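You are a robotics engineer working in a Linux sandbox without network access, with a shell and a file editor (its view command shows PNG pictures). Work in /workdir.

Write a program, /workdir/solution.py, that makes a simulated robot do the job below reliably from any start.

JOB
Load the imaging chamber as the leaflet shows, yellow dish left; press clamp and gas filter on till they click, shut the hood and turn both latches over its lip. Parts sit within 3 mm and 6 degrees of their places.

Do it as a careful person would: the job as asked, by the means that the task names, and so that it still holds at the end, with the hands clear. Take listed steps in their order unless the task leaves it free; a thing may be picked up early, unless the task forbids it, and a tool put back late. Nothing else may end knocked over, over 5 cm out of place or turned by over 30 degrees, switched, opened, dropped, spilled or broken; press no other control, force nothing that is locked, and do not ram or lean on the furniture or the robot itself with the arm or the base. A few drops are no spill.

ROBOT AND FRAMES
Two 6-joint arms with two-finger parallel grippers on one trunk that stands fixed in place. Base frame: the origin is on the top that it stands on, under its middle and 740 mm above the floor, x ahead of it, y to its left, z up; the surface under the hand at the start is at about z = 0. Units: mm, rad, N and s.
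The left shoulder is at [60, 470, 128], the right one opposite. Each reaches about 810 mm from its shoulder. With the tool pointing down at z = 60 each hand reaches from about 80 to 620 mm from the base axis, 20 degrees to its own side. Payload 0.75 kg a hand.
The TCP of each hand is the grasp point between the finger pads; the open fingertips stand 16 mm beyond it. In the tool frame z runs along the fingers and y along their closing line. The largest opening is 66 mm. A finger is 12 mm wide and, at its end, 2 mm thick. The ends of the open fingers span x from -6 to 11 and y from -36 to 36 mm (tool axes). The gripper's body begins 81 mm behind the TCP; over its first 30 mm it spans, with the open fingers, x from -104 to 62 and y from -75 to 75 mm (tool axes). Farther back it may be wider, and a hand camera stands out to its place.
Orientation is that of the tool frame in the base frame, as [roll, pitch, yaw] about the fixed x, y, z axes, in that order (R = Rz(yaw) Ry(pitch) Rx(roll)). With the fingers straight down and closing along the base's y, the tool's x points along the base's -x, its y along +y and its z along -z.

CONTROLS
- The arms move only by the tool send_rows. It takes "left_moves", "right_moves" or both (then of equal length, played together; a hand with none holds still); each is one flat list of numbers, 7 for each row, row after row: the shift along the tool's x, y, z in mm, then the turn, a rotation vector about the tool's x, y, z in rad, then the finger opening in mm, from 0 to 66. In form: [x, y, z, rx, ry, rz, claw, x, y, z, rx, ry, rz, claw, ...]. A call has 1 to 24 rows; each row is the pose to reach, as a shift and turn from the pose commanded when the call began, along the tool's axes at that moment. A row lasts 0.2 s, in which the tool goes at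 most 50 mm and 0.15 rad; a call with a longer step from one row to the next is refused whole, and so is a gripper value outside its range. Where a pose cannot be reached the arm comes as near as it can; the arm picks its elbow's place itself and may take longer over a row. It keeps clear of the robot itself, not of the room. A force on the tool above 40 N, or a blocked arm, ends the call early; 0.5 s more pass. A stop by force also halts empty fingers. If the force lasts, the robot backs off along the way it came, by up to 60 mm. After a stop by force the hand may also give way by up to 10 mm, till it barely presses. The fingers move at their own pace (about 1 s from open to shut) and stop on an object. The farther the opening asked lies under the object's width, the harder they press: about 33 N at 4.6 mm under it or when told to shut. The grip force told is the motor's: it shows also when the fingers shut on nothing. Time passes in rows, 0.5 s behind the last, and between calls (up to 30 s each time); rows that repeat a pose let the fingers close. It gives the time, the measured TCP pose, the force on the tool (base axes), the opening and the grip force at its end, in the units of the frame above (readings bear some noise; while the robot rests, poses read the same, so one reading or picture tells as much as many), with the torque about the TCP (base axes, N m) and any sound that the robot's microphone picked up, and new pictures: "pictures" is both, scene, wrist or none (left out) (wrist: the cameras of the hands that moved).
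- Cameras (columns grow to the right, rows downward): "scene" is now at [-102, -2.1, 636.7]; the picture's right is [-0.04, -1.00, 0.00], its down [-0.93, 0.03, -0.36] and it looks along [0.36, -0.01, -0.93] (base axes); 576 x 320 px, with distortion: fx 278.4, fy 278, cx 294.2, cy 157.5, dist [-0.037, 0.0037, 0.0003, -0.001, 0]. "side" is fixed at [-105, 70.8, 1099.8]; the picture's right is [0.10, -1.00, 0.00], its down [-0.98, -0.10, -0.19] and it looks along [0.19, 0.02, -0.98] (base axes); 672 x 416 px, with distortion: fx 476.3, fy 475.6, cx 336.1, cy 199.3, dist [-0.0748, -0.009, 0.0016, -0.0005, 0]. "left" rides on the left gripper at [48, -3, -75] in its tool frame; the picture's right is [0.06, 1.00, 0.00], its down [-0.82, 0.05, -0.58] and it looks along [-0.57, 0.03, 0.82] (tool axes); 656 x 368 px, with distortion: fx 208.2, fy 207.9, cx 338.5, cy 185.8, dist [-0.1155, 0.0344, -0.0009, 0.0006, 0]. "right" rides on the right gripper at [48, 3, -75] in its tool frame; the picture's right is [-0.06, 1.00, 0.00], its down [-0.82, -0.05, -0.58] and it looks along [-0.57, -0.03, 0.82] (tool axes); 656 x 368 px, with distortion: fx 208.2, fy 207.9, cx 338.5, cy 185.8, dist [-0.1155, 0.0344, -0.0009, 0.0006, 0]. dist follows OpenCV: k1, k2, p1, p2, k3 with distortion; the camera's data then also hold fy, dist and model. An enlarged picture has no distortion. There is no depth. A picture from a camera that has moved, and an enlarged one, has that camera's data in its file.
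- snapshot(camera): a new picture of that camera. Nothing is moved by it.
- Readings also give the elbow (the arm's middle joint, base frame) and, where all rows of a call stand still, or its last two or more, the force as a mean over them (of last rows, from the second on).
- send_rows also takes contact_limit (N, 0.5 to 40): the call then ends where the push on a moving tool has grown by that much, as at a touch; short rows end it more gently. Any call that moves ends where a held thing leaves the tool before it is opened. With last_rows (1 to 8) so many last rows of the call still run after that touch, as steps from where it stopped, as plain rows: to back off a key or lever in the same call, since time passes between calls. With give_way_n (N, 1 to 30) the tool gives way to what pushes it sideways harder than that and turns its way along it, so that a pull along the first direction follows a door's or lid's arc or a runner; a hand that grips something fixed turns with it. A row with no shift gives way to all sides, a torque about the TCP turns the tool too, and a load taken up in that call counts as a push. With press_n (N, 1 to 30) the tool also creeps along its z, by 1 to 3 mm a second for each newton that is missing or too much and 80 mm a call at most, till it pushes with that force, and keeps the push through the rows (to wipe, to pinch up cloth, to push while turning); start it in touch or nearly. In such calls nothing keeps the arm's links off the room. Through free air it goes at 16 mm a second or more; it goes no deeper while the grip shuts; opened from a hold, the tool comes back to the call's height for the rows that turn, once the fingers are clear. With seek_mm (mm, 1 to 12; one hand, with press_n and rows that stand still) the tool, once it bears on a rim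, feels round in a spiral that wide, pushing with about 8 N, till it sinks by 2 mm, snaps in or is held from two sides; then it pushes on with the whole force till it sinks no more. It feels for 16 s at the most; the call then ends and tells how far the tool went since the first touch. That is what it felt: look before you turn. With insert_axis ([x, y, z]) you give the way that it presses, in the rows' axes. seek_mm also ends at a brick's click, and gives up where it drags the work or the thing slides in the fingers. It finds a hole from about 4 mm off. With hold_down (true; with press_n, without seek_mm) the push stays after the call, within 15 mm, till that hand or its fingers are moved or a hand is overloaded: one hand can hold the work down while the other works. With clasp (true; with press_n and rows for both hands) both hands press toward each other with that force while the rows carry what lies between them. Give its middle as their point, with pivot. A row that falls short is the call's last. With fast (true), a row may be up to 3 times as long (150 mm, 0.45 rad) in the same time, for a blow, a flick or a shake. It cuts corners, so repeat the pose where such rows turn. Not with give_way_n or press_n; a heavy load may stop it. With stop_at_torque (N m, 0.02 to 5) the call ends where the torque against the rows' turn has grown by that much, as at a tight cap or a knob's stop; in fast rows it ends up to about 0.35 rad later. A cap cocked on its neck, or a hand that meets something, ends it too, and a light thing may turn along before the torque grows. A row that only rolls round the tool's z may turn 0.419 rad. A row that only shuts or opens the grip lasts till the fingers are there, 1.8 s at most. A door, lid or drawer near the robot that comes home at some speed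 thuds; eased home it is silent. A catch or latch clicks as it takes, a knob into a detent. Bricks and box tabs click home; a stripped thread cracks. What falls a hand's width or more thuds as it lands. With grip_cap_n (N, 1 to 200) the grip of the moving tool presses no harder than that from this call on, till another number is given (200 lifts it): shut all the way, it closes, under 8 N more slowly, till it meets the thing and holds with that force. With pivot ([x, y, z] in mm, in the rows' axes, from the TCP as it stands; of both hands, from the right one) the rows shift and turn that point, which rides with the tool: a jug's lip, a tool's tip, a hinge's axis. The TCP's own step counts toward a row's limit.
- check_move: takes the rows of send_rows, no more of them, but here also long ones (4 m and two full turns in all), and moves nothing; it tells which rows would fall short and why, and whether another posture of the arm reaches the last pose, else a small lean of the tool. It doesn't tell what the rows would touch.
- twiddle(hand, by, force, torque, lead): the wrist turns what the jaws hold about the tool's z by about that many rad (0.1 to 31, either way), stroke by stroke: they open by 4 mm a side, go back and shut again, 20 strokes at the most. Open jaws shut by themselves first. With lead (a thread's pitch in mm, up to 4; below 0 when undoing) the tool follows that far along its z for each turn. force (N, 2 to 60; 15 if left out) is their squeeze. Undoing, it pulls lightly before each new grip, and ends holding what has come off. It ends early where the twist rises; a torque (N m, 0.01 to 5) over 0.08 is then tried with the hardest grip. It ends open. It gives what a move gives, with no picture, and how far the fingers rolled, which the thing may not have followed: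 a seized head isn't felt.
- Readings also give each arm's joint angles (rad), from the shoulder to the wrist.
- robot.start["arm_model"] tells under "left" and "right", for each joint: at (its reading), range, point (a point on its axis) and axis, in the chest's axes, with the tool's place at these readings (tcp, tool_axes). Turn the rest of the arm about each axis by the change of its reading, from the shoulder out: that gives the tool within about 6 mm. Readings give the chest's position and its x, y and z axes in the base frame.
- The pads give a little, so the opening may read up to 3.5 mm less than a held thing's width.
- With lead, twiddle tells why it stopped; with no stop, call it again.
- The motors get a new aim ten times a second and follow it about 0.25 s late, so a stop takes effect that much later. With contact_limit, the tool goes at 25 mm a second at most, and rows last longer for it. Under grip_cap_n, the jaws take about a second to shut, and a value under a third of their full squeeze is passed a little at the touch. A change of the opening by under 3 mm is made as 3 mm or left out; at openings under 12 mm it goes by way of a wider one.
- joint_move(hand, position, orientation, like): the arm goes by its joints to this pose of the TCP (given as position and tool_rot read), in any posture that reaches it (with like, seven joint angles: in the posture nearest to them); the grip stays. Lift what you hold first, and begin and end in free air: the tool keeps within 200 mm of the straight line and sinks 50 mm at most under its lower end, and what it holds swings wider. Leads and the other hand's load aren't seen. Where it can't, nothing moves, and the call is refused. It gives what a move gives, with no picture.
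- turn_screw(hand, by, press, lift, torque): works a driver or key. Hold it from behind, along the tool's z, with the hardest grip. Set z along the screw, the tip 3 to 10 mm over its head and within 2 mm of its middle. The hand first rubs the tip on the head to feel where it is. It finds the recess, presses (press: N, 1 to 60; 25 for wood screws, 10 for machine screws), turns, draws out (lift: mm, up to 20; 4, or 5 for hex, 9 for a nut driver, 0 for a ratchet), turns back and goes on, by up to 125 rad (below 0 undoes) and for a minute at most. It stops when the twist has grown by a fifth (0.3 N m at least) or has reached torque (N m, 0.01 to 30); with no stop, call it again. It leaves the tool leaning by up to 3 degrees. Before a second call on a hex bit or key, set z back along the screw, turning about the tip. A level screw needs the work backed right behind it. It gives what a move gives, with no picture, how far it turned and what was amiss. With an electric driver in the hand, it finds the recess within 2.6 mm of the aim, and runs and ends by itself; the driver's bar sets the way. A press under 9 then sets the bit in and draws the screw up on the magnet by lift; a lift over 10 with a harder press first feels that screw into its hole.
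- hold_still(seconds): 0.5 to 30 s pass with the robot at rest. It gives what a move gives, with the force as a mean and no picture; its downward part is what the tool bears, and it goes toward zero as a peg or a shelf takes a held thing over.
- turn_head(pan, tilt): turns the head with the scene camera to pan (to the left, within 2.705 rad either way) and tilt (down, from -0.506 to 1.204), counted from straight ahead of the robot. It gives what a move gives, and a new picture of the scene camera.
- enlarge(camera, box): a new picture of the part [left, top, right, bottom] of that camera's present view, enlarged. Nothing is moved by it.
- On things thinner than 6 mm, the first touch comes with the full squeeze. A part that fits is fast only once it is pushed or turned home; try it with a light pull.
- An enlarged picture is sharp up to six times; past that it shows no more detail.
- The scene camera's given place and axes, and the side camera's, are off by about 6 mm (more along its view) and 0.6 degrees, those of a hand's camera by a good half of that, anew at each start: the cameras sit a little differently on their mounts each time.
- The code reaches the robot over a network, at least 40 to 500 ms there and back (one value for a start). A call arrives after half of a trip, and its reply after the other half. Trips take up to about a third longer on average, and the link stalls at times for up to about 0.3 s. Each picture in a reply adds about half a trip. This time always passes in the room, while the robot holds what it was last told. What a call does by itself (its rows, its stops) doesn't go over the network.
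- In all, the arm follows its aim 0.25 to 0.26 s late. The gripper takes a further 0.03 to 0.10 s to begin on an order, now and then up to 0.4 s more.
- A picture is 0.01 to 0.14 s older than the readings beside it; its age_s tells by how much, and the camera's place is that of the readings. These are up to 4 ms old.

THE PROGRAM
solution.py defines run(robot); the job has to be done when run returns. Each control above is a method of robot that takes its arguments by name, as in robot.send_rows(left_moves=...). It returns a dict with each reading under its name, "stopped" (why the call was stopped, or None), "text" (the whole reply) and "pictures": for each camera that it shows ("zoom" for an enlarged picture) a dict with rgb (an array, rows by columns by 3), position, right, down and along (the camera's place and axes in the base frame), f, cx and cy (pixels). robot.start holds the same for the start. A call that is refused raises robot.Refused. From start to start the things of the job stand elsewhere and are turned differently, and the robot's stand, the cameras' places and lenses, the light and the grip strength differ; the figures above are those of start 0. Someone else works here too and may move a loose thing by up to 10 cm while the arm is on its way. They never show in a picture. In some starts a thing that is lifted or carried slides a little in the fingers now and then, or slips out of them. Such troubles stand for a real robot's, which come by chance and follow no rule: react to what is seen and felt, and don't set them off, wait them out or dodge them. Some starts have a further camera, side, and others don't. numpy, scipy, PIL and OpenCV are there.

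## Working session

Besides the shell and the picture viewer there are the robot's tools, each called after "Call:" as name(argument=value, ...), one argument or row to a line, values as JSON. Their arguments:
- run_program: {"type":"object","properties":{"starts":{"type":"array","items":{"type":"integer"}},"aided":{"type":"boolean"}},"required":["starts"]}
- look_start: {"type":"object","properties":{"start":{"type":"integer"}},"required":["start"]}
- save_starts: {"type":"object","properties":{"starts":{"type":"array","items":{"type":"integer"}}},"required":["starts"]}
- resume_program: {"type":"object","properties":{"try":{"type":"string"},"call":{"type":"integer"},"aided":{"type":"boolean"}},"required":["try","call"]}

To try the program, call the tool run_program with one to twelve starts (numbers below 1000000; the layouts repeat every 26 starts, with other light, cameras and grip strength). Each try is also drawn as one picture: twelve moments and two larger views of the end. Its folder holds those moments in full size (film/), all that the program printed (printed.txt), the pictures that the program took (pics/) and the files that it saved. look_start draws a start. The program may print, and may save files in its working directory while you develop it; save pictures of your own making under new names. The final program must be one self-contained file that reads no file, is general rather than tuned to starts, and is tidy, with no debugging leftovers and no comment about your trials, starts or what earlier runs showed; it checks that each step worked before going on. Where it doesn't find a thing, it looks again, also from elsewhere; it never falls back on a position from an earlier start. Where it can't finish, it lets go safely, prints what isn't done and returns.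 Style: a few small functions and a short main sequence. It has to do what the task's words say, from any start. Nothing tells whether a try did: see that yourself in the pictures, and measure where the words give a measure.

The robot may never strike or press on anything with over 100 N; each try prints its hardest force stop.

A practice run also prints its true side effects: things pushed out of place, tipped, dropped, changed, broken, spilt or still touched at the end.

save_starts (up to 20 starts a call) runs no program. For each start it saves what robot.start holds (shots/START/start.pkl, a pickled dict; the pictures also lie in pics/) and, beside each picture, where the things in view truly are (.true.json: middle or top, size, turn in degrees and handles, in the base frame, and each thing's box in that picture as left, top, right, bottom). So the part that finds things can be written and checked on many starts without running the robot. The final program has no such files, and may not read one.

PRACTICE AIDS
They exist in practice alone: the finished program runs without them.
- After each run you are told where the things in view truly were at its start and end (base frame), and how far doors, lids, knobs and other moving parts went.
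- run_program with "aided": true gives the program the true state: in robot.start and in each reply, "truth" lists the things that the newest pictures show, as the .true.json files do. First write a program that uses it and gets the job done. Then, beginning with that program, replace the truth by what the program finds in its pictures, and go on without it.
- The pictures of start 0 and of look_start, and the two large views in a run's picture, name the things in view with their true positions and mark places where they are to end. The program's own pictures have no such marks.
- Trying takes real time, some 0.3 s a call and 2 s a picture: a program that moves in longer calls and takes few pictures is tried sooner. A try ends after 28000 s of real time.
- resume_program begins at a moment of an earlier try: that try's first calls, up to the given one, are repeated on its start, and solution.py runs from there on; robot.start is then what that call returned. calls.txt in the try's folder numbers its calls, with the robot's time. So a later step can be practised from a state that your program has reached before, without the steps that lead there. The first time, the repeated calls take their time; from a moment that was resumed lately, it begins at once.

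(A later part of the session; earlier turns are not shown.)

Call:
run_program(
  starts=[0,1,2,3,4,5,6,7,8,9,10,11],
  aided=true,
)

```text
start 0: the program ran to its end; ended at 10 s after 8 calls; force stops 0; side effects: none; picture: runs/014_start0/film.png
truly, at the start (base frame, mm): wick trough middle [270.0, 264.0, 10.0], turned -84.0 degrees; dish carrier middle [160.0, 316.0, 17.0], turned -97.0 degrees; imaging dish middle [65.0, -191.0, 7.0], turned -87.0 degrees; dish cover middle [148.0, -149.0, 5.0], turned -57.0 degrees; imaging dish middle [51.0, -98.0, 7.0], turned -87.0 degrees; dish cover middle [208.0, -230.0, 5.0], turned -61.0 degrees; dish clamp middle [10.0, 288.0, 8.0], turned -57.0 degrees; gas filter middle [260.0, -126.0, 24.0], turned -76.0 degrees; chamber hood middle [266.0, 70.0, 85.0], turned to 105.0 degrees (shut 0.0, open 105.0); leaflet middle [423.0, 340.0, 133.0], turned -88.0 degrees; filter peg middle [260.0, -126.0, 7.0], turned -76.0 degrees; right hood latch middle [87.0, 14.0, 38.0], turned to 0.0 degrees (shut 90.0, open 0.0); left hood latch middle [87.0, 126.0, 38.0], turned to 0.0 degrees (shut 90.0, open 0.0)
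truly, at the end (base frame, mm): wick trough middle [270.0, 264.0, 10.0], turned -84.0 degrees; dish carrier middle [160.0, 316.0, 17.0], turned -97.0 degrees; imaging dish middle [65.0, -191.0, 7.0], turned -87.0 degrees; dish cover middle [148.0, -149.0, 5.0], turned -57.0 degrees; imaging dish middle [51.0, -98.0, 7.0], turned -87.0 degrees; dish cover middle [208.0, -230.0, 5.0], turned -61.0 degrees; dish clamp middle [10.0, 288.0, 8.0], turned -57.0 degrees; gas filter middle [260.0, -126.0, 24.0], turned -76.0 degrees; leaflet middle [423.0, 340.0, 133.0], turned -88.0 degrees; filter peg middle [260.0, -126.0, 7.0], turned -76.0 degrees; chamber hood middle [266.0, 70.0, 85.0], turned to 105.0 degrees (shut 0.0, open 105.0); left hood latch middle [87.0, 126.0, 38.0], turned to 0.0 degrees (shut 90.0, open 0.0)
truly, parts that move: chamber hood turns from 0 (shut) to 105 (open) degrees: 105 at the start, 105 to 105 on the way, 105 at the end; right hood latch turns from 90 (shut) to 0 (open) degrees: 0 at the start, 0 to 0 on the way, 0 at the end; left hood latch turns from 90 (shut) to 0 (open) degrees: 0 at the start, 0 to 0 on the way, 0 at the end
[111.8  45.4 474.9 252.4] (320, 576, 3) 420.4 278.4
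[111.8  44.6 312.2 253.8] (320, 576, 3) 417.0 278.4
[275.3  44.6 474.9 253.8] (320, 576, 3) 415.8 278.4

start 1: the program ran to its end; ended at 9 s after 8 calls; force stops 0; side effects: none; picture: runs/014_start1/film.png
truly, at the start (base frame, mm): wick trough middle [253.0, 232.0, 10.0], turned -86.0 degrees; dish carrier middle [171.0, 263.0, 17.0], turned -93.0 degrees; imaging dish middle [99.0, -271.0, 7.0], turned -90.0 degrees; dish cover middle [76.0, -176.0, 5.0], turned -74.0 degrees; imaging dish middle [12.0, -108.0, 7.0], turned -80.0 degrees; dish cover middle [173.0, -203.0, 5.0], turned -128.0 degrees; dish clamp middle [90.0, 270.0, 8.0], turned -87.0 degrees; gas filter middle [309.0, -230.0, 24.0], turned -101.0 degrees; chamber hood middle [266.0, 20.0, 85.0], turned to 105.0 degrees (shut 0.0, open 105.0); leaflet middle [393.0, 366.0, 133.0], turned -87.0 degrees; right hood latch middle [87.0, -36.0, 38.0], turned to 0.0 degrees (shut 90.0, open 0.0); filter peg middle [309.0, -230.0, 7.0], turned -101.0 degrees; left hood latch middle [87.0, 76.0, 38.0], turned to 0.0 degrees (shut 90.0, open 0.0)
truly, at the end (base frame, mm): wick trough middle [253.0, 232.0, 10.0], turned -86.0 degrees; dish carrier middle [171.0, 263.0, 17.0], turned -93.0 degrees; imaging dish middle [99.0, -271.0, 7.0], turned -90.0 degrees; dish cover middle [76.0, -176.0, 5.0], turned -74.0 degrees; imaging dish middle [12.0, -108.0, 7.0], turned -80.0 degrees; dish cover middle [173.0, -203.0, 5.0], turned -128.0 degrees; dish clamp middle [90.0, 270.0, 8.0], turned -87.0 degrees; gas filter middle [309.0, -230.0, 24.0], turned -101.0 degrees; leaflet middle [393.0, 366.0, 133.0], turned -87.0 degrees; filter peg middle [309.0, -230.0, 7.0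], turned -101.0 degrees
truly, parts that move: chamber hood turns from 0 (shut) to 105 (open) degrees: 105 at the start, 105 to 105 on the way, 105 at the end; right hood latch turns from 90 (shut) to 0 (open) degrees: 0 at the start, 0 to 0 on the way, 0 at the end; left hood latch turns from 90 (shut) to 0 (open) degrees: 0 at the start, 0 to 0 on the way, 0 at the end
[107.3  42.4 479.1 254.6] (320, 576, 3) 420.0 285.1
[107.3  41.5 312.5 255.7] (320, 576, 3) 417.0 285.1
[274.7  41.5 479.1 255.7] (320, 576, 3) 415.9 285.1

start 2: the program ran to its end; ended at 8 s after 8 calls; force stops 0; side effects: none; picture: runs/014_start2/film.png
truly, at the start (base frame, mm): wick trough middle [260.0, 280.0, 10.0], turned -92.0 degrees; dish carrier middle [155.0, 281.0, 17.0], turned -107.0 degrees; imaging dish middle [8.0, -217.0, 7.0], turned -100.0 degrees; dish cover middle [158.0, -110.0, 5.0], turned -101.0 degrees; imaging dish middle [9.0, -129.0, 7.0], turned -115.0 degrees; dish cover middle [212.0, -211.0, 5.0], turned -102.0 degrees; dish clamp middle [11.0, 239.0, 8.0], turned -70.0 degrees; gas filter middle [306.0, -193.0, 24.0], turned -81.0 degrees; leaflet middle [394.0, 328.0, 133.0], turned -90.0 degrees; filter peg middle [306.0, -193.0, 7.0], turned -81.0 degrees; chamber hood middle [266.0, 70.0, 85.0], turned to 105.0 degrees (shut 0.0, open 105.0)
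truly, at the end (base frame, mm): wick trough middle [260.0, 280.0, 10.0], turned -92.0 degrees; dish carrier middle [155.0, 281.0, 17.0], turned -107.0 degrees; imaging dish middle [8.0, -217.0, 7.0], turned -100.0 degrees; dish cover middle [158.0, -110.0, 5.0], turned -101.0 degrees; imaging dish middle [9.0, -129.0, 7.0], turned -115.0 degrees; dish cover middle [212.0, -211.0, 5.0], turned -102.0 degrees; dish clamp middle [11.0, 239.0, 8.0], turned -70.0 degrees; gas filter middle [306.0, -193.0, 24.0], turned -81.0 degrees; leaflet middle [394.0, 328.0, 133.0], turned -90.0 degrees; filter peg middle [306.0, -193.0, 7.0], turned -81.0 degrees; chamber hood middle [266.0, 70.0, 85.0], turned to 105.0 degrees (shut 0.0, open 105.0); left hood latch middle [87.0, 126.0, 38.0], turned to 0.0 degrees (shut 90.0, open 0.0)
truly, parts that move: chamber hood turns from 0 (shut) to 105 (open) degrees: 105 at the start, 105 to 105 on the way, 105 at the end; left hood latch turns from 90 (shut) to 0 (open) degrees: 0 at the start, 0 to 0 on the way, 0 at the end
[151.2  69.7 435.6 231.7] (320, 576, 3) 420.6 218.0
[151.2  69.  308.1 232.7] (320, 576, 3) 417.1 218.0
[279.2  69.  435.6 232.8] (320, 576, 3) 415.8 218.0

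start 3: the program ran to its end; ended at 12 s after 8 calls; force stops 0; side effects: none; picture: runs/014_start3/film.png
truly, at the start (base frame, mm): wick trough middle [265.0, 300.0, 10.0], turned -97.0 degrees; dish carrier middle [182.0, 221.0, 17.0], turned -89.0 degrees; imaging dish middle [36.0, -205.0, 7.0], turned -103.0 degrees; dish cover middle [188.0, -158.0, 5.0], turned -61.0 degrees; imaging dish middle [144.0, -238.0, 7.0], turned -88.0 degrees; dish cover middle [241.0, -289.0, 5.0], turned -81.0 degrees; dish clamp middle [15.0, 191.0, 8.0], turned -75.0 degrees; gas filter middle [341.0, -243.0, 24.0], turned -113.0 degrees; chamber hood middle [316.0, 20.0, 85.0], turned to 105.0 degrees (shut 0.0, open 105.0); right hood latch middle [137.0, -36.0, 38.0], turned to 0.0 degrees (shut 90.0, open 0.0); leaflet middle [455.0, 329.0, 133.0], turned -98.0 degrees; left hood latch middle [137.0, 76.0, 38.0], turned to 0.0 degrees (shut 90.0, open 0.0); filter peg middle [341.0, -243.0, 7.0], turned -113.0 degrees
truly, at the end (base frame, mm): wick trough middle [265.0, 300.0, 10.0], turned -97.0 degrees; dish carrier middle [182.0, 221.0, 17.0], turned -89.0 degrees; imaging dish middle [36.0, -205.0, 7.0], turned -103.0 degrees; dish cover middle [188.0, -158.0, 5.0], turned -61.0 degrees; imaging dish middle [144.0, -238.0, 7.0], turned -88.0 degrees; dish cover middle [241.0, -289.0, 5.0], turned -81.0 degrees; dish clamp middle [15.0, 191.0, 8.0], turned -75.0 degrees; gas filter middle [341.0, -243.0, 24.0], turned -113.0 degrees; leaflet middle [455.0, 329.0, 133.0], turned -98.0 degrees; filter peg middle [341.0, -243.0, 7.0], turned -113.0 degrees
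truly, parts that move: chamber hood turns from 0 (shut) to 105 (open) degrees: 105 at the start, 105 to 105 on the way, 105 at the end; right hood latch turns from 90 (shut) to 0 (open) degrees: 0 at the start, 0 to 0 on the way, 0 at the end; left hood latch turns from 90 (shut) to 0 (open) degrees: 0 at the start, 0 to 0 on the way, 0 at the end
[128.2  55.4 458.8 244.2] (320, 576, 3) 419.4 253.5
[128.2  54.9 310.6 245.3] (320, 576, 3) 417.0 253.5
[277.   54.8 458.8 245.3] (320, 576, 3) 415.8 253.5

start 4: the program ran to its end; ended at 12 s after 8 calls; force stops 0; side effects: none; picture: runs/014_start4/film.png
truly, at the start (base frame, mm): wick trough middle [240.0, 294.0, 10.0], turned -81.0 degrees; dish carrier middle [141.0, 305.0, 17.0], turned -81.0 degrees; imaging dish middle [36.0, -251.0, 7.0], turned -88.0 degrees; dish cover middle [136.0, -123.0, 5.0], turned -83.0 degrees; imaging dish middle [53.0, -165.0, 7.0], turned -64.0 degrees; dish cover middle [232.0, -248.0, 5.0], turned -62.0 degrees; dish clamp middle [16.0, 290.0, 8.0], turned -94.0 degrees; gas filter middle [297.0, -145.0, 24.0], turned -105.0 degrees; chamber hood middle [266.0, 70.0, 85.0], turned to 105.0 degrees (shut 0.0, open 105.0); leaflet middle [394.0, 403.0, 133.0], turned -91.0 degrees; filter peg middle [297.0, -145.0, 7.0], turned -105.0 degrees; right hood latch middle [87.0, 14.0, 38.0], turned to 0.0 degrees (shut 90.0, open 0.0); left hood latch middle [87.0, 126.0, 38.0], turned to 0.0 degrees (shut 90.0, open 0.0)
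truly, at the end (base frame, mm): wick trough middle [240.0, 294.0, 10.0], turned -81.0 degrees; dish carrier middle [141.0, 305.0, 17.0], turned -81.0 degrees; imaging dish middle [36.0, -251.0, 7.0], turned -88.0 degrees; dish cover middle [136.0, -123.0, 5.0], turned -83.0 degrees; imaging dish middle [53.0, -165.0, 7.0], turned -64.0 degrees; dish cover middle [232.0, -248.0, 5.0], turned -62.0 degrees; dish clamp middle [16.0, 290.0, 8.0], turned -94.0 degrees; gas filter middle [297.0, -145.0, 24.0], turned -105.0 degrees; leaflet middle [394.0, 403.0, 133.0], turned -91.0 degrees; filter peg middle [297.0, -145.0, 7.0], turned -105.0 degrees; chamber hood middle [266.0, 70.0, 85.0], turned to 105.0 degrees (shut 0.0, open 105.0); left hood latch middle [87.0, 126.0, 38.0], turned to 0.0 degrees (shut 90.0, open 0.0)
truly, parts that move: chamber hood turns from 0 (shut) to 105 (open) degrees: 105 at the start, 105 to 105 on the way, 105 at the end; right hood latch turns from 90 (shut) to 0 (open) degrees: 0 at the start, 0 to 0 on the way, 0 at the end; left hood latch turns from 90 (shut) to 0 (open) degrees: 0 at the start, 0 to 0 on the way, 0 at the end
[121.3  51.2 465.4 247.4] (320, 576, 3) 420.1 263.8
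[121.3  50.6 311.1 248.7] (320, 576, 3) 417.0 263.8
[276.2  50.5 465.4 248.6] (320, 576, 3) 415.9 263.8

start 5: the program ran to its end; ended at 10 s after 8 calls; force stops 0; side effects: none; picture: runs/014_start5/film.png
truly, at the start (base frame, mm): wick trough middle [320.0, 253.0, 10.0], turned -70.0 degrees; dish carrier middle [203.0, 255.0, 17.0], turned -103.0 degrees; imaging dish middle [5.0, -228.0, 7.0], turned -60.0 degrees; dish cover middle [176.0, -170.0, 5.0], turned -121.0 degrees; imaging dish middle [24.0, -157.0, 7.0], turned -109.0 degrees; dish cover middle [276.0, -218.0, 5.0], turned -80.0 degrees; dish clamp middle [8.0, 130.0, 8.0], turned -97.0 degrees; gas filter middle [404.0, -208.0, 24.0], turned -106.0 degrees; chamber hood middle [316.0, 20.0, 85.0], turned to 105.0 degrees (shut 0.0, open 105.0); filter peg middle [404.0, -208.0, 7.0], turned -106.0 degrees; left hood latch middle [137.0, 76.0, 38.0], turned to 0.0 degrees (shut 90.0, open 0.0); right hood latch middle [137.0, -36.0, 38.0], turned to 0.0 degrees (shut 90.0, open 0.0); leaflet middle [487.0, 376.0, 133.0], turned -92.0 degrees
truly, at the end (base frame, mm): wick trough middle [320.0, 253.0, 10.0], turned -70.0 degrees; dish carrier middle [203.0, 255.0, 17.0], turned -103.0 degrees; imaging dish middle [5.0, -228.0, 7.0], turned -60.0 degrees; dish cover middle [176.0, -170.0, 5.0], turned -121.0 degrees; imaging dish middle [24.0, -157.0, 7.0], turned -109.0 degrees; dish cover middle [276.0, -218.0, 5.0], turned -80.0 degrees; dish clamp middle [8.0, 130.0, 8.0], turned -97.0 degrees; gas filter middle [404.0, -208.0, 24.0], turned -106.0 degrees; leaflet middle [487.0, 376.0, 133.0], turned -92.0 degrees; filter peg middle [404.0, -208.0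, 7.0], turned -106.0 degrees
truly, parts that move: chamber hood turns from 0 (shut) to 105 (open) degrees: 105 at the start, 105 to 105 on the way, 105 at the end; left hood latch turns from 90 (shut) to 0 (open) degrees: 0 at the start, 0 to 0 on the way, 0 at the end; right hood latch turns from 90 (shut) to 0 (open) degrees: 0 at the start, 0 to 0 on the way, 0 at the end
[132.8  58.8 453.7 241.8] (320, 576, 3) 420.2 246.0
[132.8  58.  309.9 242.8] (320, 576, 3) 417.0 246.0
[277.3  58.  453.7 242.8] (320, 576, 3) 416.1 246.0

start 6: the program ran to its end; ended at 8 s after 8 calls; force stops 0; side effects: none; picture: runs/014_start6/film.png
truly, at the start (base frame, mm): wick trough middle [261.0, 282.0, 10.0], turned -90.0 degrees; dish carrier middle [144.0, 277.0, 17.0], turned -82.0 degrees; imaging dish middle [53.0, -254.0, 7.0], turned -99.0 degrees; dish cover middle [218.0, -136.0, 5.0], turned -72.0 degrees; imaging dish middle [92.0, -104.0, 7.0], turned -107.0 degrees; dish cover middle [225.0, -219.0, 5.0], turned -91.0 degrees; dish clamp middle [25.0, 293.0, 8.0], turned -59.0 degrees; gas filter middle [307.0, -167.0, 24.0], turned -61.0 degrees; leaflet middle [401.0, 338.0, 133.0], turned -92.0 degrees; chamber hood middle [266.0, 70.0, 85.0], turned to 105.0 degrees (shut 0.0, open 105.0); filter peg middle [307.0, -167.0, 7.0], turned -61.0 degrees; left hood latch middle [87.0, 126.0, 38.0], turned to 0.0 degrees (shut 90.0, open 0.0)
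truly, at the end (base frame, mm): wick trough middle [261.0, 282.0, 10.0], turned -90.0 degrees; dish carrier middle [144.0, 277.0, 17.0], turned -82.0 degrees; imaging dish middle [53.0, -254.0, 7.0], turned -99.0 degrees; dish cover middle [218.0, -136.0, 5.0], turned -72.0 degrees; imaging dish middle [92.0, -104.0, 7.0], turned -107.0 degrees; dish cover middle [225.0, -219.0, 5.0], turned -91.0 degrees; dish clamp middle [25.0, 293.0, 8.0], turned -59.0 degrees; gas filter middle [307.0, -167.0, 24.0], turned -61.0 degrees; leaflet middle [401.0, 338.0, 133.0], turned -92.0 degrees; filter peg middle [307.0, -167.0, 7.0], turned -61.0 degrees; chamber hood middle [266.0, 70.0, 85.0], turned to 105.0 degrees (shut 0.0, open 105.0); left hood latch middle [87.0, 126.0, 38.0], turned to 0.0 degrees (shut 90.0, open 0.0)
truly, parts that move: chamber hood turns from 0 (shut) to 105 (open) degrees: 105 at the start, 105 to 105 on the way, 105 at the end; left hood latch turns from 90 (shut) to 0 (open) degrees: 0 at the start, 0 to 0 on the way, 0 at the end
[155.3  72.1 431.6 229.6] (320, 576, 3) 420.3 211.8
[155.3  71.5 307.7 230.7] (320, 576, 3) 416.9 211.8
[279.7  71.5 431.6 230.7] (320, 576, 3) 415.9 211.8

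start 7: the program ran to its end; ended at 12 s after 8 calls; force stops 0; side effects: none; picture: runs/014_start7/film.png
truly, at the start (base frame, mm): wick trough middle [313.0, 283.0, 10.0], turned -87.0 degrees; dish carrier middle [202.0, 242.0, 17.0], turned -71.0 degrees; imaging dish middle [98.0, -301.0, 7.0], turned -85.0 degrees; dish cover middle [279.0, -223.0, 5.0], turned -99.0 degrees; imaging dish middle [68.0, -100.0, 7.0], turned -91.0 degrees; dish cover middle [234.0, -299.0, 5.0], turned -92.0 degrees; dish clamp middle [43.0, 227.0, 8.0], turned -83.0 degrees; gas filter middle [369.0, -166.0, 24.0], turned -96.0 degrees; chamber hood middle [316.0, 20.0, 85.0], turned to 105.0 degrees (shut 0.0, open 105.0); leaflet middle [453.0, 349.0, 133.0], turned -93.0 degrees; filter peg middle [369.0, -166.0, 7.0], turned -96.0 degrees; right hood latch middle [137.0, -36.0, 38.0], turned to 0.0 degrees (shut 90.0, open 0.0); left hood latch middle [137.0, 76.0, 38.0], turned to 0.0 degrees (shut 90.0, open 0.0)
truly, at the end (base frame, mm): wick trough middle [313.0, 283.0, 10.0], turned -87.0 degrees; dish carrier middle [202.0, 242.0, 17.0], turned -71.0 degrees; imaging dish middle [98.0, -301.0, 7.0], turned -85.0 degrees; dish cover middle [279.0, -223.0, 5.0], turned -99.0 degrees; imaging dish middle [68.0, -100.0, 7.0], turned -91.0 degrees; dish cover middle [234.0, -299.0, 5.0], turned -92.0 degrees; dish clamp middle [43.0, 227.0, 8.0], turned -83.0 degrees; gas filter middle [369.0, -166.0, 24.0], turned -96.0 degrees; leaflet middle [453.0, 349.0, 133.0], turned -93.0 degrees; filter peg middle [369.0, -166.0, 7.0], turned -96.0 degrees
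truly, parts that move: chamber hood turns from 0 (shut) to 105 (open) degrees: 105 at the start, 105 to 105 on the way, 105 at the end; right hood latch turns from 90 (shut) to 0 (open) degrees: 0 at the start, 0 to 0 on the way, 0 at the end; left hood latch turns from 90 (shut) to 0 (open) degrees: 0 at the start, 0 to 0 on the way, 0 at the end
[141.   63.8 445.6 237.3] (320, 576, 3) 420.4 233.4
[141.   63.1 309.1 238.4] (320, 576, 3) 417.1 233.4
[278.2  63.  445.6 238.4] (320, 576, 3) 415.7 233.4

start 8: the program ran to its end; ended at 10 s after 8 calls; force stops 0; side effects: none; picture: runs/014_start8/film.png
truly, at the start (base frame, mm): wick trough middle [274.0, 217.0, 10.0], turned -91.0 degrees; dish carrier middle [205.0, 242.0, 17.0], turned -87.0 degrees; imaging dish middle [27.0, -271.0, 7.0], turned -120.0 degrees; dish cover middle [214.0, -161.0, 5.0], turned -75.0 degrees; imaging dish middle [72.0, -164.0, 7.0], turned -68.0 degrees; dish cover middle [310.0, -177.0, 5.0], turned -70.0 degrees; dish clamp middle [56.0, 256.0, 8.0], turned -75.0 degrees; gas filter middle [381.0, -177.0, 24.0], turned -59.0 degrees; chamber hood middle [316.0, 20.0, 85.0], turned to 105.0 degrees (shut 0.0, open 105.0); filter peg middle [381.0, -177.0, 7.0], turned -59.0 degrees; left hood latch middle [137.0, 76.0, 38.0], turned to 0.0 degrees (shut 90.0, open 0.0); right hood latch middle [137.0, -36.0, 38.0], turned to 0.0 degrees (shut 90.0, open 0.0); leaflet middle [452.0, 387.0, 133.0], turned -101.0 degrees
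truly, at the end (base frame, mm): wick trough middle [274.0, 217.0, 10.0], turned -91.0 degrees; dish carrier middle [205.0, 242.0, 17.0], turned -87.0 degrees; imaging dish middle [27.0, -271.0, 7.0], turned -120.0 degrees; dish cover middle [214.0, -161.0, 5.0], turned -75.0 degrees; imaging dish middle [72.0, -164.0, 7.0], turned -68.0 degrees; dish cover middle [310.0, -177.0, 5.0], turned -70.0 degrees; dish clamp middle [56.0, 256.0, 8.0], turned -75.0 degrees; gas filter middle [381.0, -177.0, 24.0], turned -59.0 degrees; leaflet middle [452.0, 387.0, 133.0], turned -101.0 degrees; filter peg middle [381.0, -177.0, 7.0], turned -59.0 degrees
truly, parts that move: chamber hood turns from 0 (shut) to 105 (open) degrees: 105 at the start, 105 to 105 on the way, 105 at the end; left hood latch turns from 90 (shut) to 0 (open) degrees: 0 at the start, 0 to 0 on the way, 0 at the end; right hood latch turns from 90 (shut) to 0 (open) degrees: 0 at the start, 0 to 0 on the way, 0 at the end
[118.3  49.2 468.3 248.8] (320, 576, 3) 420.3 268.4
[118.3  48.3 311.4 250. ] (320, 576, 3) 417.0 268.4
[275.9  48.3 468.3 250. ] (320, 576, 3) 415.8 268.4

start 9: the program ran to its end; ended at 8 s after 8 calls; force stops 0; side effects: none; picture: runs/014_start9/film.png
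truly, at the start (base frame, mm): wick trough middle [237.0, 330.0, 10.0], turned -79.0 degrees; dish carrier middle [150.0, 306.0, 17.0], turned -97.0 degrees; imaging dish middle [-3.0, -167.0, 7.0], turned -80.0 degrees; dish cover middle [157.0, -150.0, 5.0], turned -90.0 degrees; imaging dish middle [92.0, -132.0, 7.0], turned -114.0 degrees; dish cover middle [22.0, -90.0, 5.0], turned -73.0 degrees; dish clamp middle [7.0, 206.0, 8.0], turned -76.0 degrees; gas filter middle [280.0, -200.0, 24.0], turned -107.0 degrees; leaflet middle [402.0, 367.0, 133.0], turned -92.0 degrees; filter peg middle [280.0, -200.0, 7.0], turned -107.0 degrees; chamber hood middle [266.0, 70.0, 85.0], turned to 105.0 degrees (shut 0.0, open 105.0); left hood latch middle [87.0, 126.0, 38.0], turned to 0.0 degrees (shut 90.0, open 0.0)
truly, at the end (base frame, mm): wick trough middle [237.0, 330.0, 10.0], turned -79.0 degrees; dish carrier middle [150.0, 306.0, 17.0], turned -97.0 degrees; imaging dish middle [-3.0, -167.0, 7.0], turned -80.0 degrees; dish cover middle [157.0, -150.0, 5.0], turned -90.0 degrees; imaging dish middle [92.0, -132.0, 7.0], turned -114.0 degrees; dish cover middle [22.0, -90.0, 5.0], turned -73.0 degrees; dish clamp middle [7.0, 206.0, 8.0], turned -76.0 degrees; gas filter middle [280.0, -200.0, 24.0], turned -107.0 degrees; leaflet middle [402.0, 367.0, 133.0], turned -92.0 degrees; filter peg middle [280.0, -200.0, 7.0], turned -107.0 degrees; chamber hood middle [266.0, 70.0, 85.0], turned to 105.0 degrees (shut 0.0, open 105.0); left hood latch middle [87.0, 126.0, 38.0], turned to 0.0 degrees (shut 90.0, open 0.0)
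truly, parts that move: chamber hood turns from 0 (shut) to 105 (open) degrees: 105 at the start, 105 to 105 on the way, 105 at the end; left hood latch turns from 90 (shut) to 0 (open) degrees: 0 at the start, 0 to 0 on the way, 0 at the end
[111.8  44.9 474.8 252. ] (320, 576, 3) 420.2 278.4
[111.8  44.  312.1 253.2] (320, 576, 3) 417.0 278.4
[275.2  44.  474.8 253.2] (320, 576, 3) 415.8 278.4

start 10: the program ran to its end; ended at 12 s after 8 calls; force stops 0; side effects: none; picture: runs/014_start10/film.png
truly, at the start (base frame, mm): wick trough middle [304.0, 240.0, 10.0], turned -83.0 degrees; dish carrier middle [212.0, 256.0, 17.0], turned -82.0 degrees; imaging dish middle [62.0, -135.0, 7.0], turned -58.0 degrees; dish cover middle [177.0, -154.0, 5.0], turned -103.0 degrees; imaging dish middle [91.0, -213.0, 7.0], turned -108.0 degrees; dish cover middle [114.0, -298.0, 5.0], turned -62.0 degrees; dish clamp middle [89.0, 213.0, 8.0], turned -105.0 degrees; gas filter middle [302.0, -259.0, 24.0], turned -90.0 degrees; chamber hood middle [316.0, 20.0, 85.0], turned to 105.0 degrees (shut 0.0, open 105.0); leaflet middle [443.0, 404.0, 133.0], turned -89.0 degrees; filter peg middle [302.0, -259.0, 7.0], turned -90.0 degrees; right hood latch middle [137.0, -36.0, 38.0], turned to 0.0 degrees (shut 90.0, open 0.0); left hood latch middle [137.0, 76.0, 38.0], turned to 0.0 degrees (shut 90.0, open 0.0)
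truly, at the end (base frame, mm): wick trough middle [304.0, 240.0, 10.0], turned -83.0 degrees; dish carrier middle [212.0, 256.0, 17.0], turned -82.0 degrees; imaging dish middle [62.0, -135.0, 7.0], turned -58.0 degrees; dish cover middle [177.0, -154.0, 5.0], turned -103.0 degrees; imaging dish middle [91.0, -213.0, 7.0], turned -108.0 degrees; dish cover middle [114.0, -298.0, 5.0], turned -62.0 degrees; dish clamp middle [89.0, 213.0, 8.0], turned -105.0 degrees; gas filter middle [302.0, -259.0, 24.0], turned -90.0 degrees; leaflet middle [443.0, 404.0, 133.0], turned -89.0 degrees; filter peg middle [302.0, -259.0, 7.0], turned -90.0 degrees
truly, parts that move: chamber hood turns from 0 (shut) to 105 (open) degrees: 105 at the start, 105 to 105 on the way, 105 at the end; right hood latch turns from 90 (shut) to 0 (open) degrees: 0 at the start, 0 to 0 on the way, 0 at the end; left hood latch turns from 90 (shut) to 0 (open) degrees: 0 at the start, 0 to 0 on the way, 0 at the end
[115.4  47.3 471.6 250.8] (320, 576, 3) 419.5 273.1
[115.4  46.8 311.8 252. ] (320, 576, 3) 417.0 273.1
[275.7  46.7 471.6 251.9] (320, 576, 3) 415.9 273.1

start 11: the program ran to its end; ended at 11 s after 8 calls; force stops 0; side effects: none; picture: runs/014_start11/film.png
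truly, at the start (base frame, mm): wick trough middle [414.0, 108.0, 10.0], turned -83.0 degrees; dish carrier middle [205.0, 227.0, 17.0], turned -81.0 degrees; imaging dish middle [110.0, -260.0, 7.0], turned -69.0 degrees; dish cover middle [249.0, -188.0, 5.0], turned -95.0 degrees; imaging dish middle [118.0, -179.0, 7.0], turned -98.0 degrees; dish cover middle [329.0, -277.0, 5.0], turned -89.0 degrees; dish clamp middle [8.0, 235.0, 8.0], turned -100.0 degrees; gas filter middle [341.0, -181.0, 24.0], turned -58.0 degrees; chamber hood middle [316.0, 20.0, 85.0], turned to 105.0 degrees (shut 0.0, open 105.0); filter peg middle [341.0, -181.0, 7.0], turned -58.0 degrees; right hood latch middle [137.0, -36.0, 38.0], turned to 0.0 degrees (shut 90.0, open 0.0); left hood latch middle [137.0, 76.0, 38.0], turned to 0.0 degrees (shut 90.0, open 0.0); leaflet middle [435.0, 407.0, 133.0], turned -90.0 degrees
truly, at the end (base frame, mm): wick trough middle [414.0, 108.0, 10.0], turned -83.0 degrees; dish carrier middle [205.0, 227.0, 17.0], turned -81.0 degrees; imaging dish middle [110.0, -260.0, 7.0], turned -69.0 degrees; dish cover middle [249.0, -188.0, 5.0], turned -95.0 degrees; imaging dish middle [118.0, -179.0, 7.0], turned -98.0 degrees; dish cover middle [329.0, -277.0, 5.0], turned -89.0 degrees; dish clamp middle [8.0, 235.0, 8.0], turned -100.0 degrees; gas filter middle [341.0, -181.0, 24.0], turned -58.0 degrees; leaflet middle [435.0, 407.0, 133.0], turned -90.0 degrees; filter peg middle [341.0, -181.0, 7.0], turned -58.0 degrees
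truly, parts that move: chamber hood turns from 0 (shut) to 105 (open) degrees: 105 at the start, 105 to 105 on the way, 105 at the end; right hood latch turns from 90 (shut) to 0 (open) degrees: 0 at the start, 0 to 0 on the way, 0 at the end; left hood latch turns from 90 (shut) to 0 (open) degrees: 0 at the start, 0 to 0 on the way, 0 at the end
[124.6  53.6 462.2 246.2] (320, 576, 3) 419.8 258.7
[124.6  53.  310.9 247.4] (320, 576, 3) 416.8 258.7
[276.6  52.9 462.2 247.3] (320, 576, 3) 415.9 258.7
```

```bash
cd /workdir; ls; ls dev runs; cat dev/build.sh; cat dev/s1_poses.py dev/s2_solids.py
```

```text
dev
lay.py
pics
runs
shots
solution.py
start0
dev:
a1.pkl
a1.py
a2.py
ba.py
ba2.py
base.py
build.sh
c1.py
c2.pkl
c2.py
c3.py
d1.py
d2.py
d3.py
d4.py
e1.py
e2.py
e3.py
e4.py
e5.py
f1.py
f2.py
f3.py
f4.pkl
f4.py
f5.pkl
f5.py
h0.py
j1.py
j2.py
m1.py
mont.py
old
p1_geom.py
p2_vision.py
s1_poses.py
s2_solids.py
s3_vision.py
st.py
tools.py
vt.py

runs:
002_start0
003_start0
004_start0
005_start0
006_start0
007_start0
008_start0
009_start0
009_start1
009_start3
010_start0
010_start3
011_start0
012_start0
012_start3
012_start7
013_start0
014_start0
014_start1
014_start10
014_start11
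014_start2
014_start3
014_start4
014_start5
014_start6
014_start7
014_start8
014_start9
#!/bin/bash
cd /workdir/dev; cat "$@" > ../solution.py
"""Loads the live-cell imaging chamber as its leaflet shows, shuts the hood and latches it.

Things are modelled as convex solids whose outlines are fitted to the pictures: the head camera
finds them, and the hand cameras measure hand, part and seat. Units are mm, rad and N. Poses are
4 x 4 matrices in a level frame that is the base frame as nearly as the head camera can tell.
"""
from functools import cache
from itertools import product

import cv2
import numpy as np
from scipy.spatial import ConvexHull
from scipy.spatial.transform import Rotation

PI = np.pi


class Trouble(Exception):
    """A step did not work."""


# ------------------------------------------------------------------ poses

def frame(at=(0, 0, 0), turn=(0, 0, 0)):
    """The pose with this place and this rotation vector."""
    pose = np.eye(4)
    pose[:3, :3] = cv2.Rodrigues(np.array(turn, float))[0]
    pose[:3, 3] = at
    return pose


def shift(x=0.0, y=0.0, z=0.0):
    return frame(at=(x, y, z))


def spin(x=0.0, y=0.0, z=0.0):
    return frame(turn=(x, y, z))


def inv(matrix):
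    return np.linalg.inv(matrix)


def apply(pose, points):
    return np.asarray(points, float) @ pose[:3, :3].T + pose[:3, 3]


def nudge(pose, twist):
    """The pose shifted by twist[:3] and turned about its own origin by twist[3:], in outer axes."""
    moved = frame(turn=twist[3:]) @ pose
    moved[:3, 3] = pose[:3, 3] + twist[:3]
    return moved


def twist_to(pose, goal):
    """The twist that nudges pose to goal."""
    turn = Rotation.from_matrix(goal[:3, :3] @ pose[:3, :3].T).as_rotvec()
    return np.r_[goal[:3, 3] - pose[:3, 3], turn]


def between(start, goal, step):
    """Evenly spaced poses after start up to goal, at most step mm and step / 250 rad apart."""
    twist = twist_to(start, goal)
    count = int(max(np.linalg.norm(twist[:3]), 250 * np.linalg.norm(twist[3:])) / step) + 1
    return [nudge(start, twist * n / count) for n in range(1, count + 1)]


def yaw_of(pose):
    return np.arctan2(pose[1, 0], pose[0, 0])


def level(pose, z):
    """The upright pose at height z with the same x, y and yaw."""
    return shift(*pose[:2, 3], z) @ spin(z=yaw_of(pose))


def wrap(angle, period):
    return (angle + period / 2) % period - period / 2


def doubt(across, up, tilt, yaw):
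    """The covariance of a twist with these standard deviations."""
    return np.diag(np.square([across, across, up, tilt, tilt, yaw]))


# ------------------------------------------------------------------ solids

class Solid:
    """A convex body. Its tone is a weighting of R, G and B that is higher on it than beside it.

    A solid without a tone only stands in the way; a flat one is only a mark on another.
    """

    def __init__(self, corners, tone=None, flat=False, spacing=3.0):
        self.corners, self.tone, self.flat, self.spacing = np.array(corners, float), tone, flat, spacing
        hull, edges = ConvexHull(self.corners), []
        for i, k in product(range(len(hull.simplices)), range(3)):
            one, other = hull.equations[i, :3], hull.equations[hull.neighbors[i, k], :3]
            a, b = self.corners[np.delete(hull.simplices[i], k)]
            length = np.linalg.norm(b - a)
            if i < hull.neighbors[i, k] and one @ other < 0.9999 and length > 0.5:
                count = max(1, round(length / spacing))
                edges += [(a + (b - a) * (n + 0.5) / count, (b - a) / length, one, other) for n in range(count)]
        self.faces, self.edges = np.unique(hull.equations.round(6), axis=0), np.array(edges)

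    def outline(self, eye):
        """Rows of: a point on the outline as seen from eye, the edge's way there, the way outward."""
        point, along, one, other = self.edges.transpose(1, 0, 2)
        rim = (((eye - point) * one).sum(1) > 0) != (((eye - point) * other).sum(1) > 0)
        return np.c_[point, along, one + other][rim]

    def covers(self, eye, points, margin=0.0):
        """Which of the points lie behind this body."""
        height = self.faces[:, :3] @ eye + self.faces[:, 3] - margin
        rate = (points - eye) @ self.faces[:, :3].T
        cross = -height / np.where(np.abs(rate) < 1e-9, 1e-9, rate)
        enter = np.where(rate < 0, cross, 0).max(1)
        leave = np.where(rate >= 0, cross, 1).min(1).clip(max=1)
        return (leave - enter) * np.linalg.norm(points - eye, axis=1) > 0.3

    def distance(self, points):
        """How far the nearest of the points is, at least, outside this body."""
        return (points @ self.faces[:, :3].T + self.faces[:, 3]).max(1).min()


def prism(plan, z, tone=None, spacing=3.0):
    """A solid with this plan between two heights, or a flat mark at one height."""
    flat = np.isscalar(z)
    return Solid([(*point, c) for point in plan for c in ((z, z + 0.05) if flat else z)], tone, flat, spacing)


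def box(x, y, z, tone=None, spacing=3.0):
    return prism(list(product(x, y)), z, tone, spacing)


def disc(radius, z, tone=None, at=(0, 0)):
    angles = np.linspace(0, 2 * PI, 16 if tone is None else 32, endpoint=False)
    return prism(at + 1.003 * radius * np.c_[np.cos(angles), np.sin(angles)], z, tone, 3.0 if tone else 10.0)


def moved(solids, pose):
    return [Solid(apply(pose, s.corners), s.tone, s.flat, s.spacing) for s in solids]


def both(size):
    return -size, size


def against(tone):
    return tuple(-weight for weight in tone)


# ------------------------------------------------------------------ shapes of the job's things

BRIGHT, DARK, ANY = (.33, .33, .33), (-.33, -.33, -.33), (0, 0, 0)
RED, GREEN, BLUE = (.7, -.7, 0), (-.7, .7, 0), (-.7, 0, .7)
YELLOW, ORANGE, CREAM = (.2, .5, -.7), (.7, 0, -.7), (1, 0, -.6)

CHAMBER = [box((-96.9, 74.8), (-127.2, 98.9), 6, ANY, 6), box((-96, 74), (-126, 98), (0, 5.5), spacing=10),
           box(both(59.85), both(84.8), (6, 21.8), DARK), box((57, 75), both(70), (5, 26), spacing=10),
           box((-82.9, -69.1), (27.1, 40.9), 6, YELLOW), box((-82.9, -69.1), (-40.9, -27.1), 6, RED),
           disc(8.8, (6, 23.7), GREEN, (0, -110)), disc(3.5, (23.7, 33.5), at=(0, -110))]
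LATCH = [box(both(3.1), both(13.3), (31.3, 45.7), ORANGE), disc(8, (6.5, 31))]
HOOD = [box((-122.8, -2.5), both(84.7), (-1.5, 36.2), DARK, 6), box((-130, -123), both(71), (-2, 2)),
        box((-143.3, -123), both(15), (17, 30), BLUE)]
HINGE, HOOD_OPEN = shift(63, 0, 24), np.radians(105)
LEAFLET = [Solid([(x + thick, y, z) for x, z in ((-96, 1), (39, 265)) for y in both(210) for thick in (0, .1)],
                 CREAM, flat=True, spacing=12),
           Solid([(x, y, z) for x, z in ((-94, 0), (40, 263), (96, 0)) for y in both(209)], spacing=15)]

TROUGH = [box(both(70), both(12.1), 19, BRIGHT), box(both(67.2), both(9.3), 19, ANY),
          box(both(69.9), both(12), (0, 18.9))]
CARRIER = [box(both(70), both(29.9), 7, BLUE), box(both(69.9), both(29.8), (0, 6.9), spacing=6),
           disc(19.2, 7, DARK, (34.1, 0)), disc(19.2, 7, DARK, (-34.1, 0)),
           disc(8, 21.5, against(BLUE)), disc(7.9, (7, 21.4)), disc(6, 32.5, against(BLUE)), disc(5.9, (21.5, 32.4))]
COVER = [disc(20.5, (0, 9), ANY), disc(20.5, 9, BRIGHT), disc(12.95, 9, DARK)]
CLAMP_PLAN = [(a * x, b * y) for x, y in ((57.2, 0), (56.2, 8), (51.2, 16.9), (42.1, 21.9))
              for a, b in product(both(1), both(1))]
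CLAMP = [prism(CLAMP_PLAN, 2.7, RED), prism(CLAMP_PLAN, (0, 2.6), spacing=6),
         disc(13.6, 2.7, against(RED), (34, 0)), disc(13.6, 2.7, against(RED), (-34, 0)),
         disc(11.2, (2.7, 16.4)), disc(11.3, 16.5, ANY), disc(6.35, 16.5, DARK)]
FILTER = [disc(15.25, (13.3, 20.4), GREEN), disc(15, 21, BRIGHT), disc(6.9, (0, 13.3), DARK), disc(3, (21, 32))]


def dish(tone):
    return [disc(17.5, 14, tone), disc(15.25, 14, against(tone)), disc(17.6, (1.4, 7.2), tone)]


# ------------------------------------------------------------------ shapes of the robot

MAST = [disc(51, (0, 45)), disc(42, (45, 100)),
        Solid([(x + a, b, z) for x, z in ((-3, 100), (-125, 450)) for a, b, _ in disc(19, 0).corners], spacing=15)]
BASES = [disc(radius, z, at=(60, y)) for y in both(470) for radius, z in ((108, (0, 12)), (70, (12, 150)))]
TIPS = shift(2.6, 0, 16)                                  # the middle of the fingertips, in the tool frame
DOWN = spin(y=PI)
FINGER = np.array([(-2.3, -.1, 15.9), (7.55, -.1, 16.05), (7.5, 1.45, 16.2), (-2.3, 1.45, 15.9),
                   (-19.06, 4.57, -30), (14.7, 17.7, -20), (15.5, 0, -20), (-17, 17.7, -30)])
FINGER_BULK = np.array([(x, y, z) for x, z, thick in ((-2.5, 16, 2), (7.7, 16, 2), (-21, -35, 25), (26, -35, 25),
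                                                      (-21, -81, 28), (30, -81, 28)) for y in (0, thick)])
GRIPPER = [box(both(27), both(75), (-111, -81), spacing=10), box((30, 68), both(22), (-111, -68), spacing=10),
           box((-104, -27), both(20), (-150, -96), spacing=15), box(both(35), both(40), (-230, -111), spacing=20)]


def fingers(shape, opening, tone=None, spacing=1.5):
    return [Solid((shape + (0, opening / 2, 0)) * (1, side, 1), tone, spacing=spacing) for side in both(1)]


@cache
def hand_solids(opening):
    return fingers(FINGER_BULK, opening, spacing=6) + GRIPPER
```

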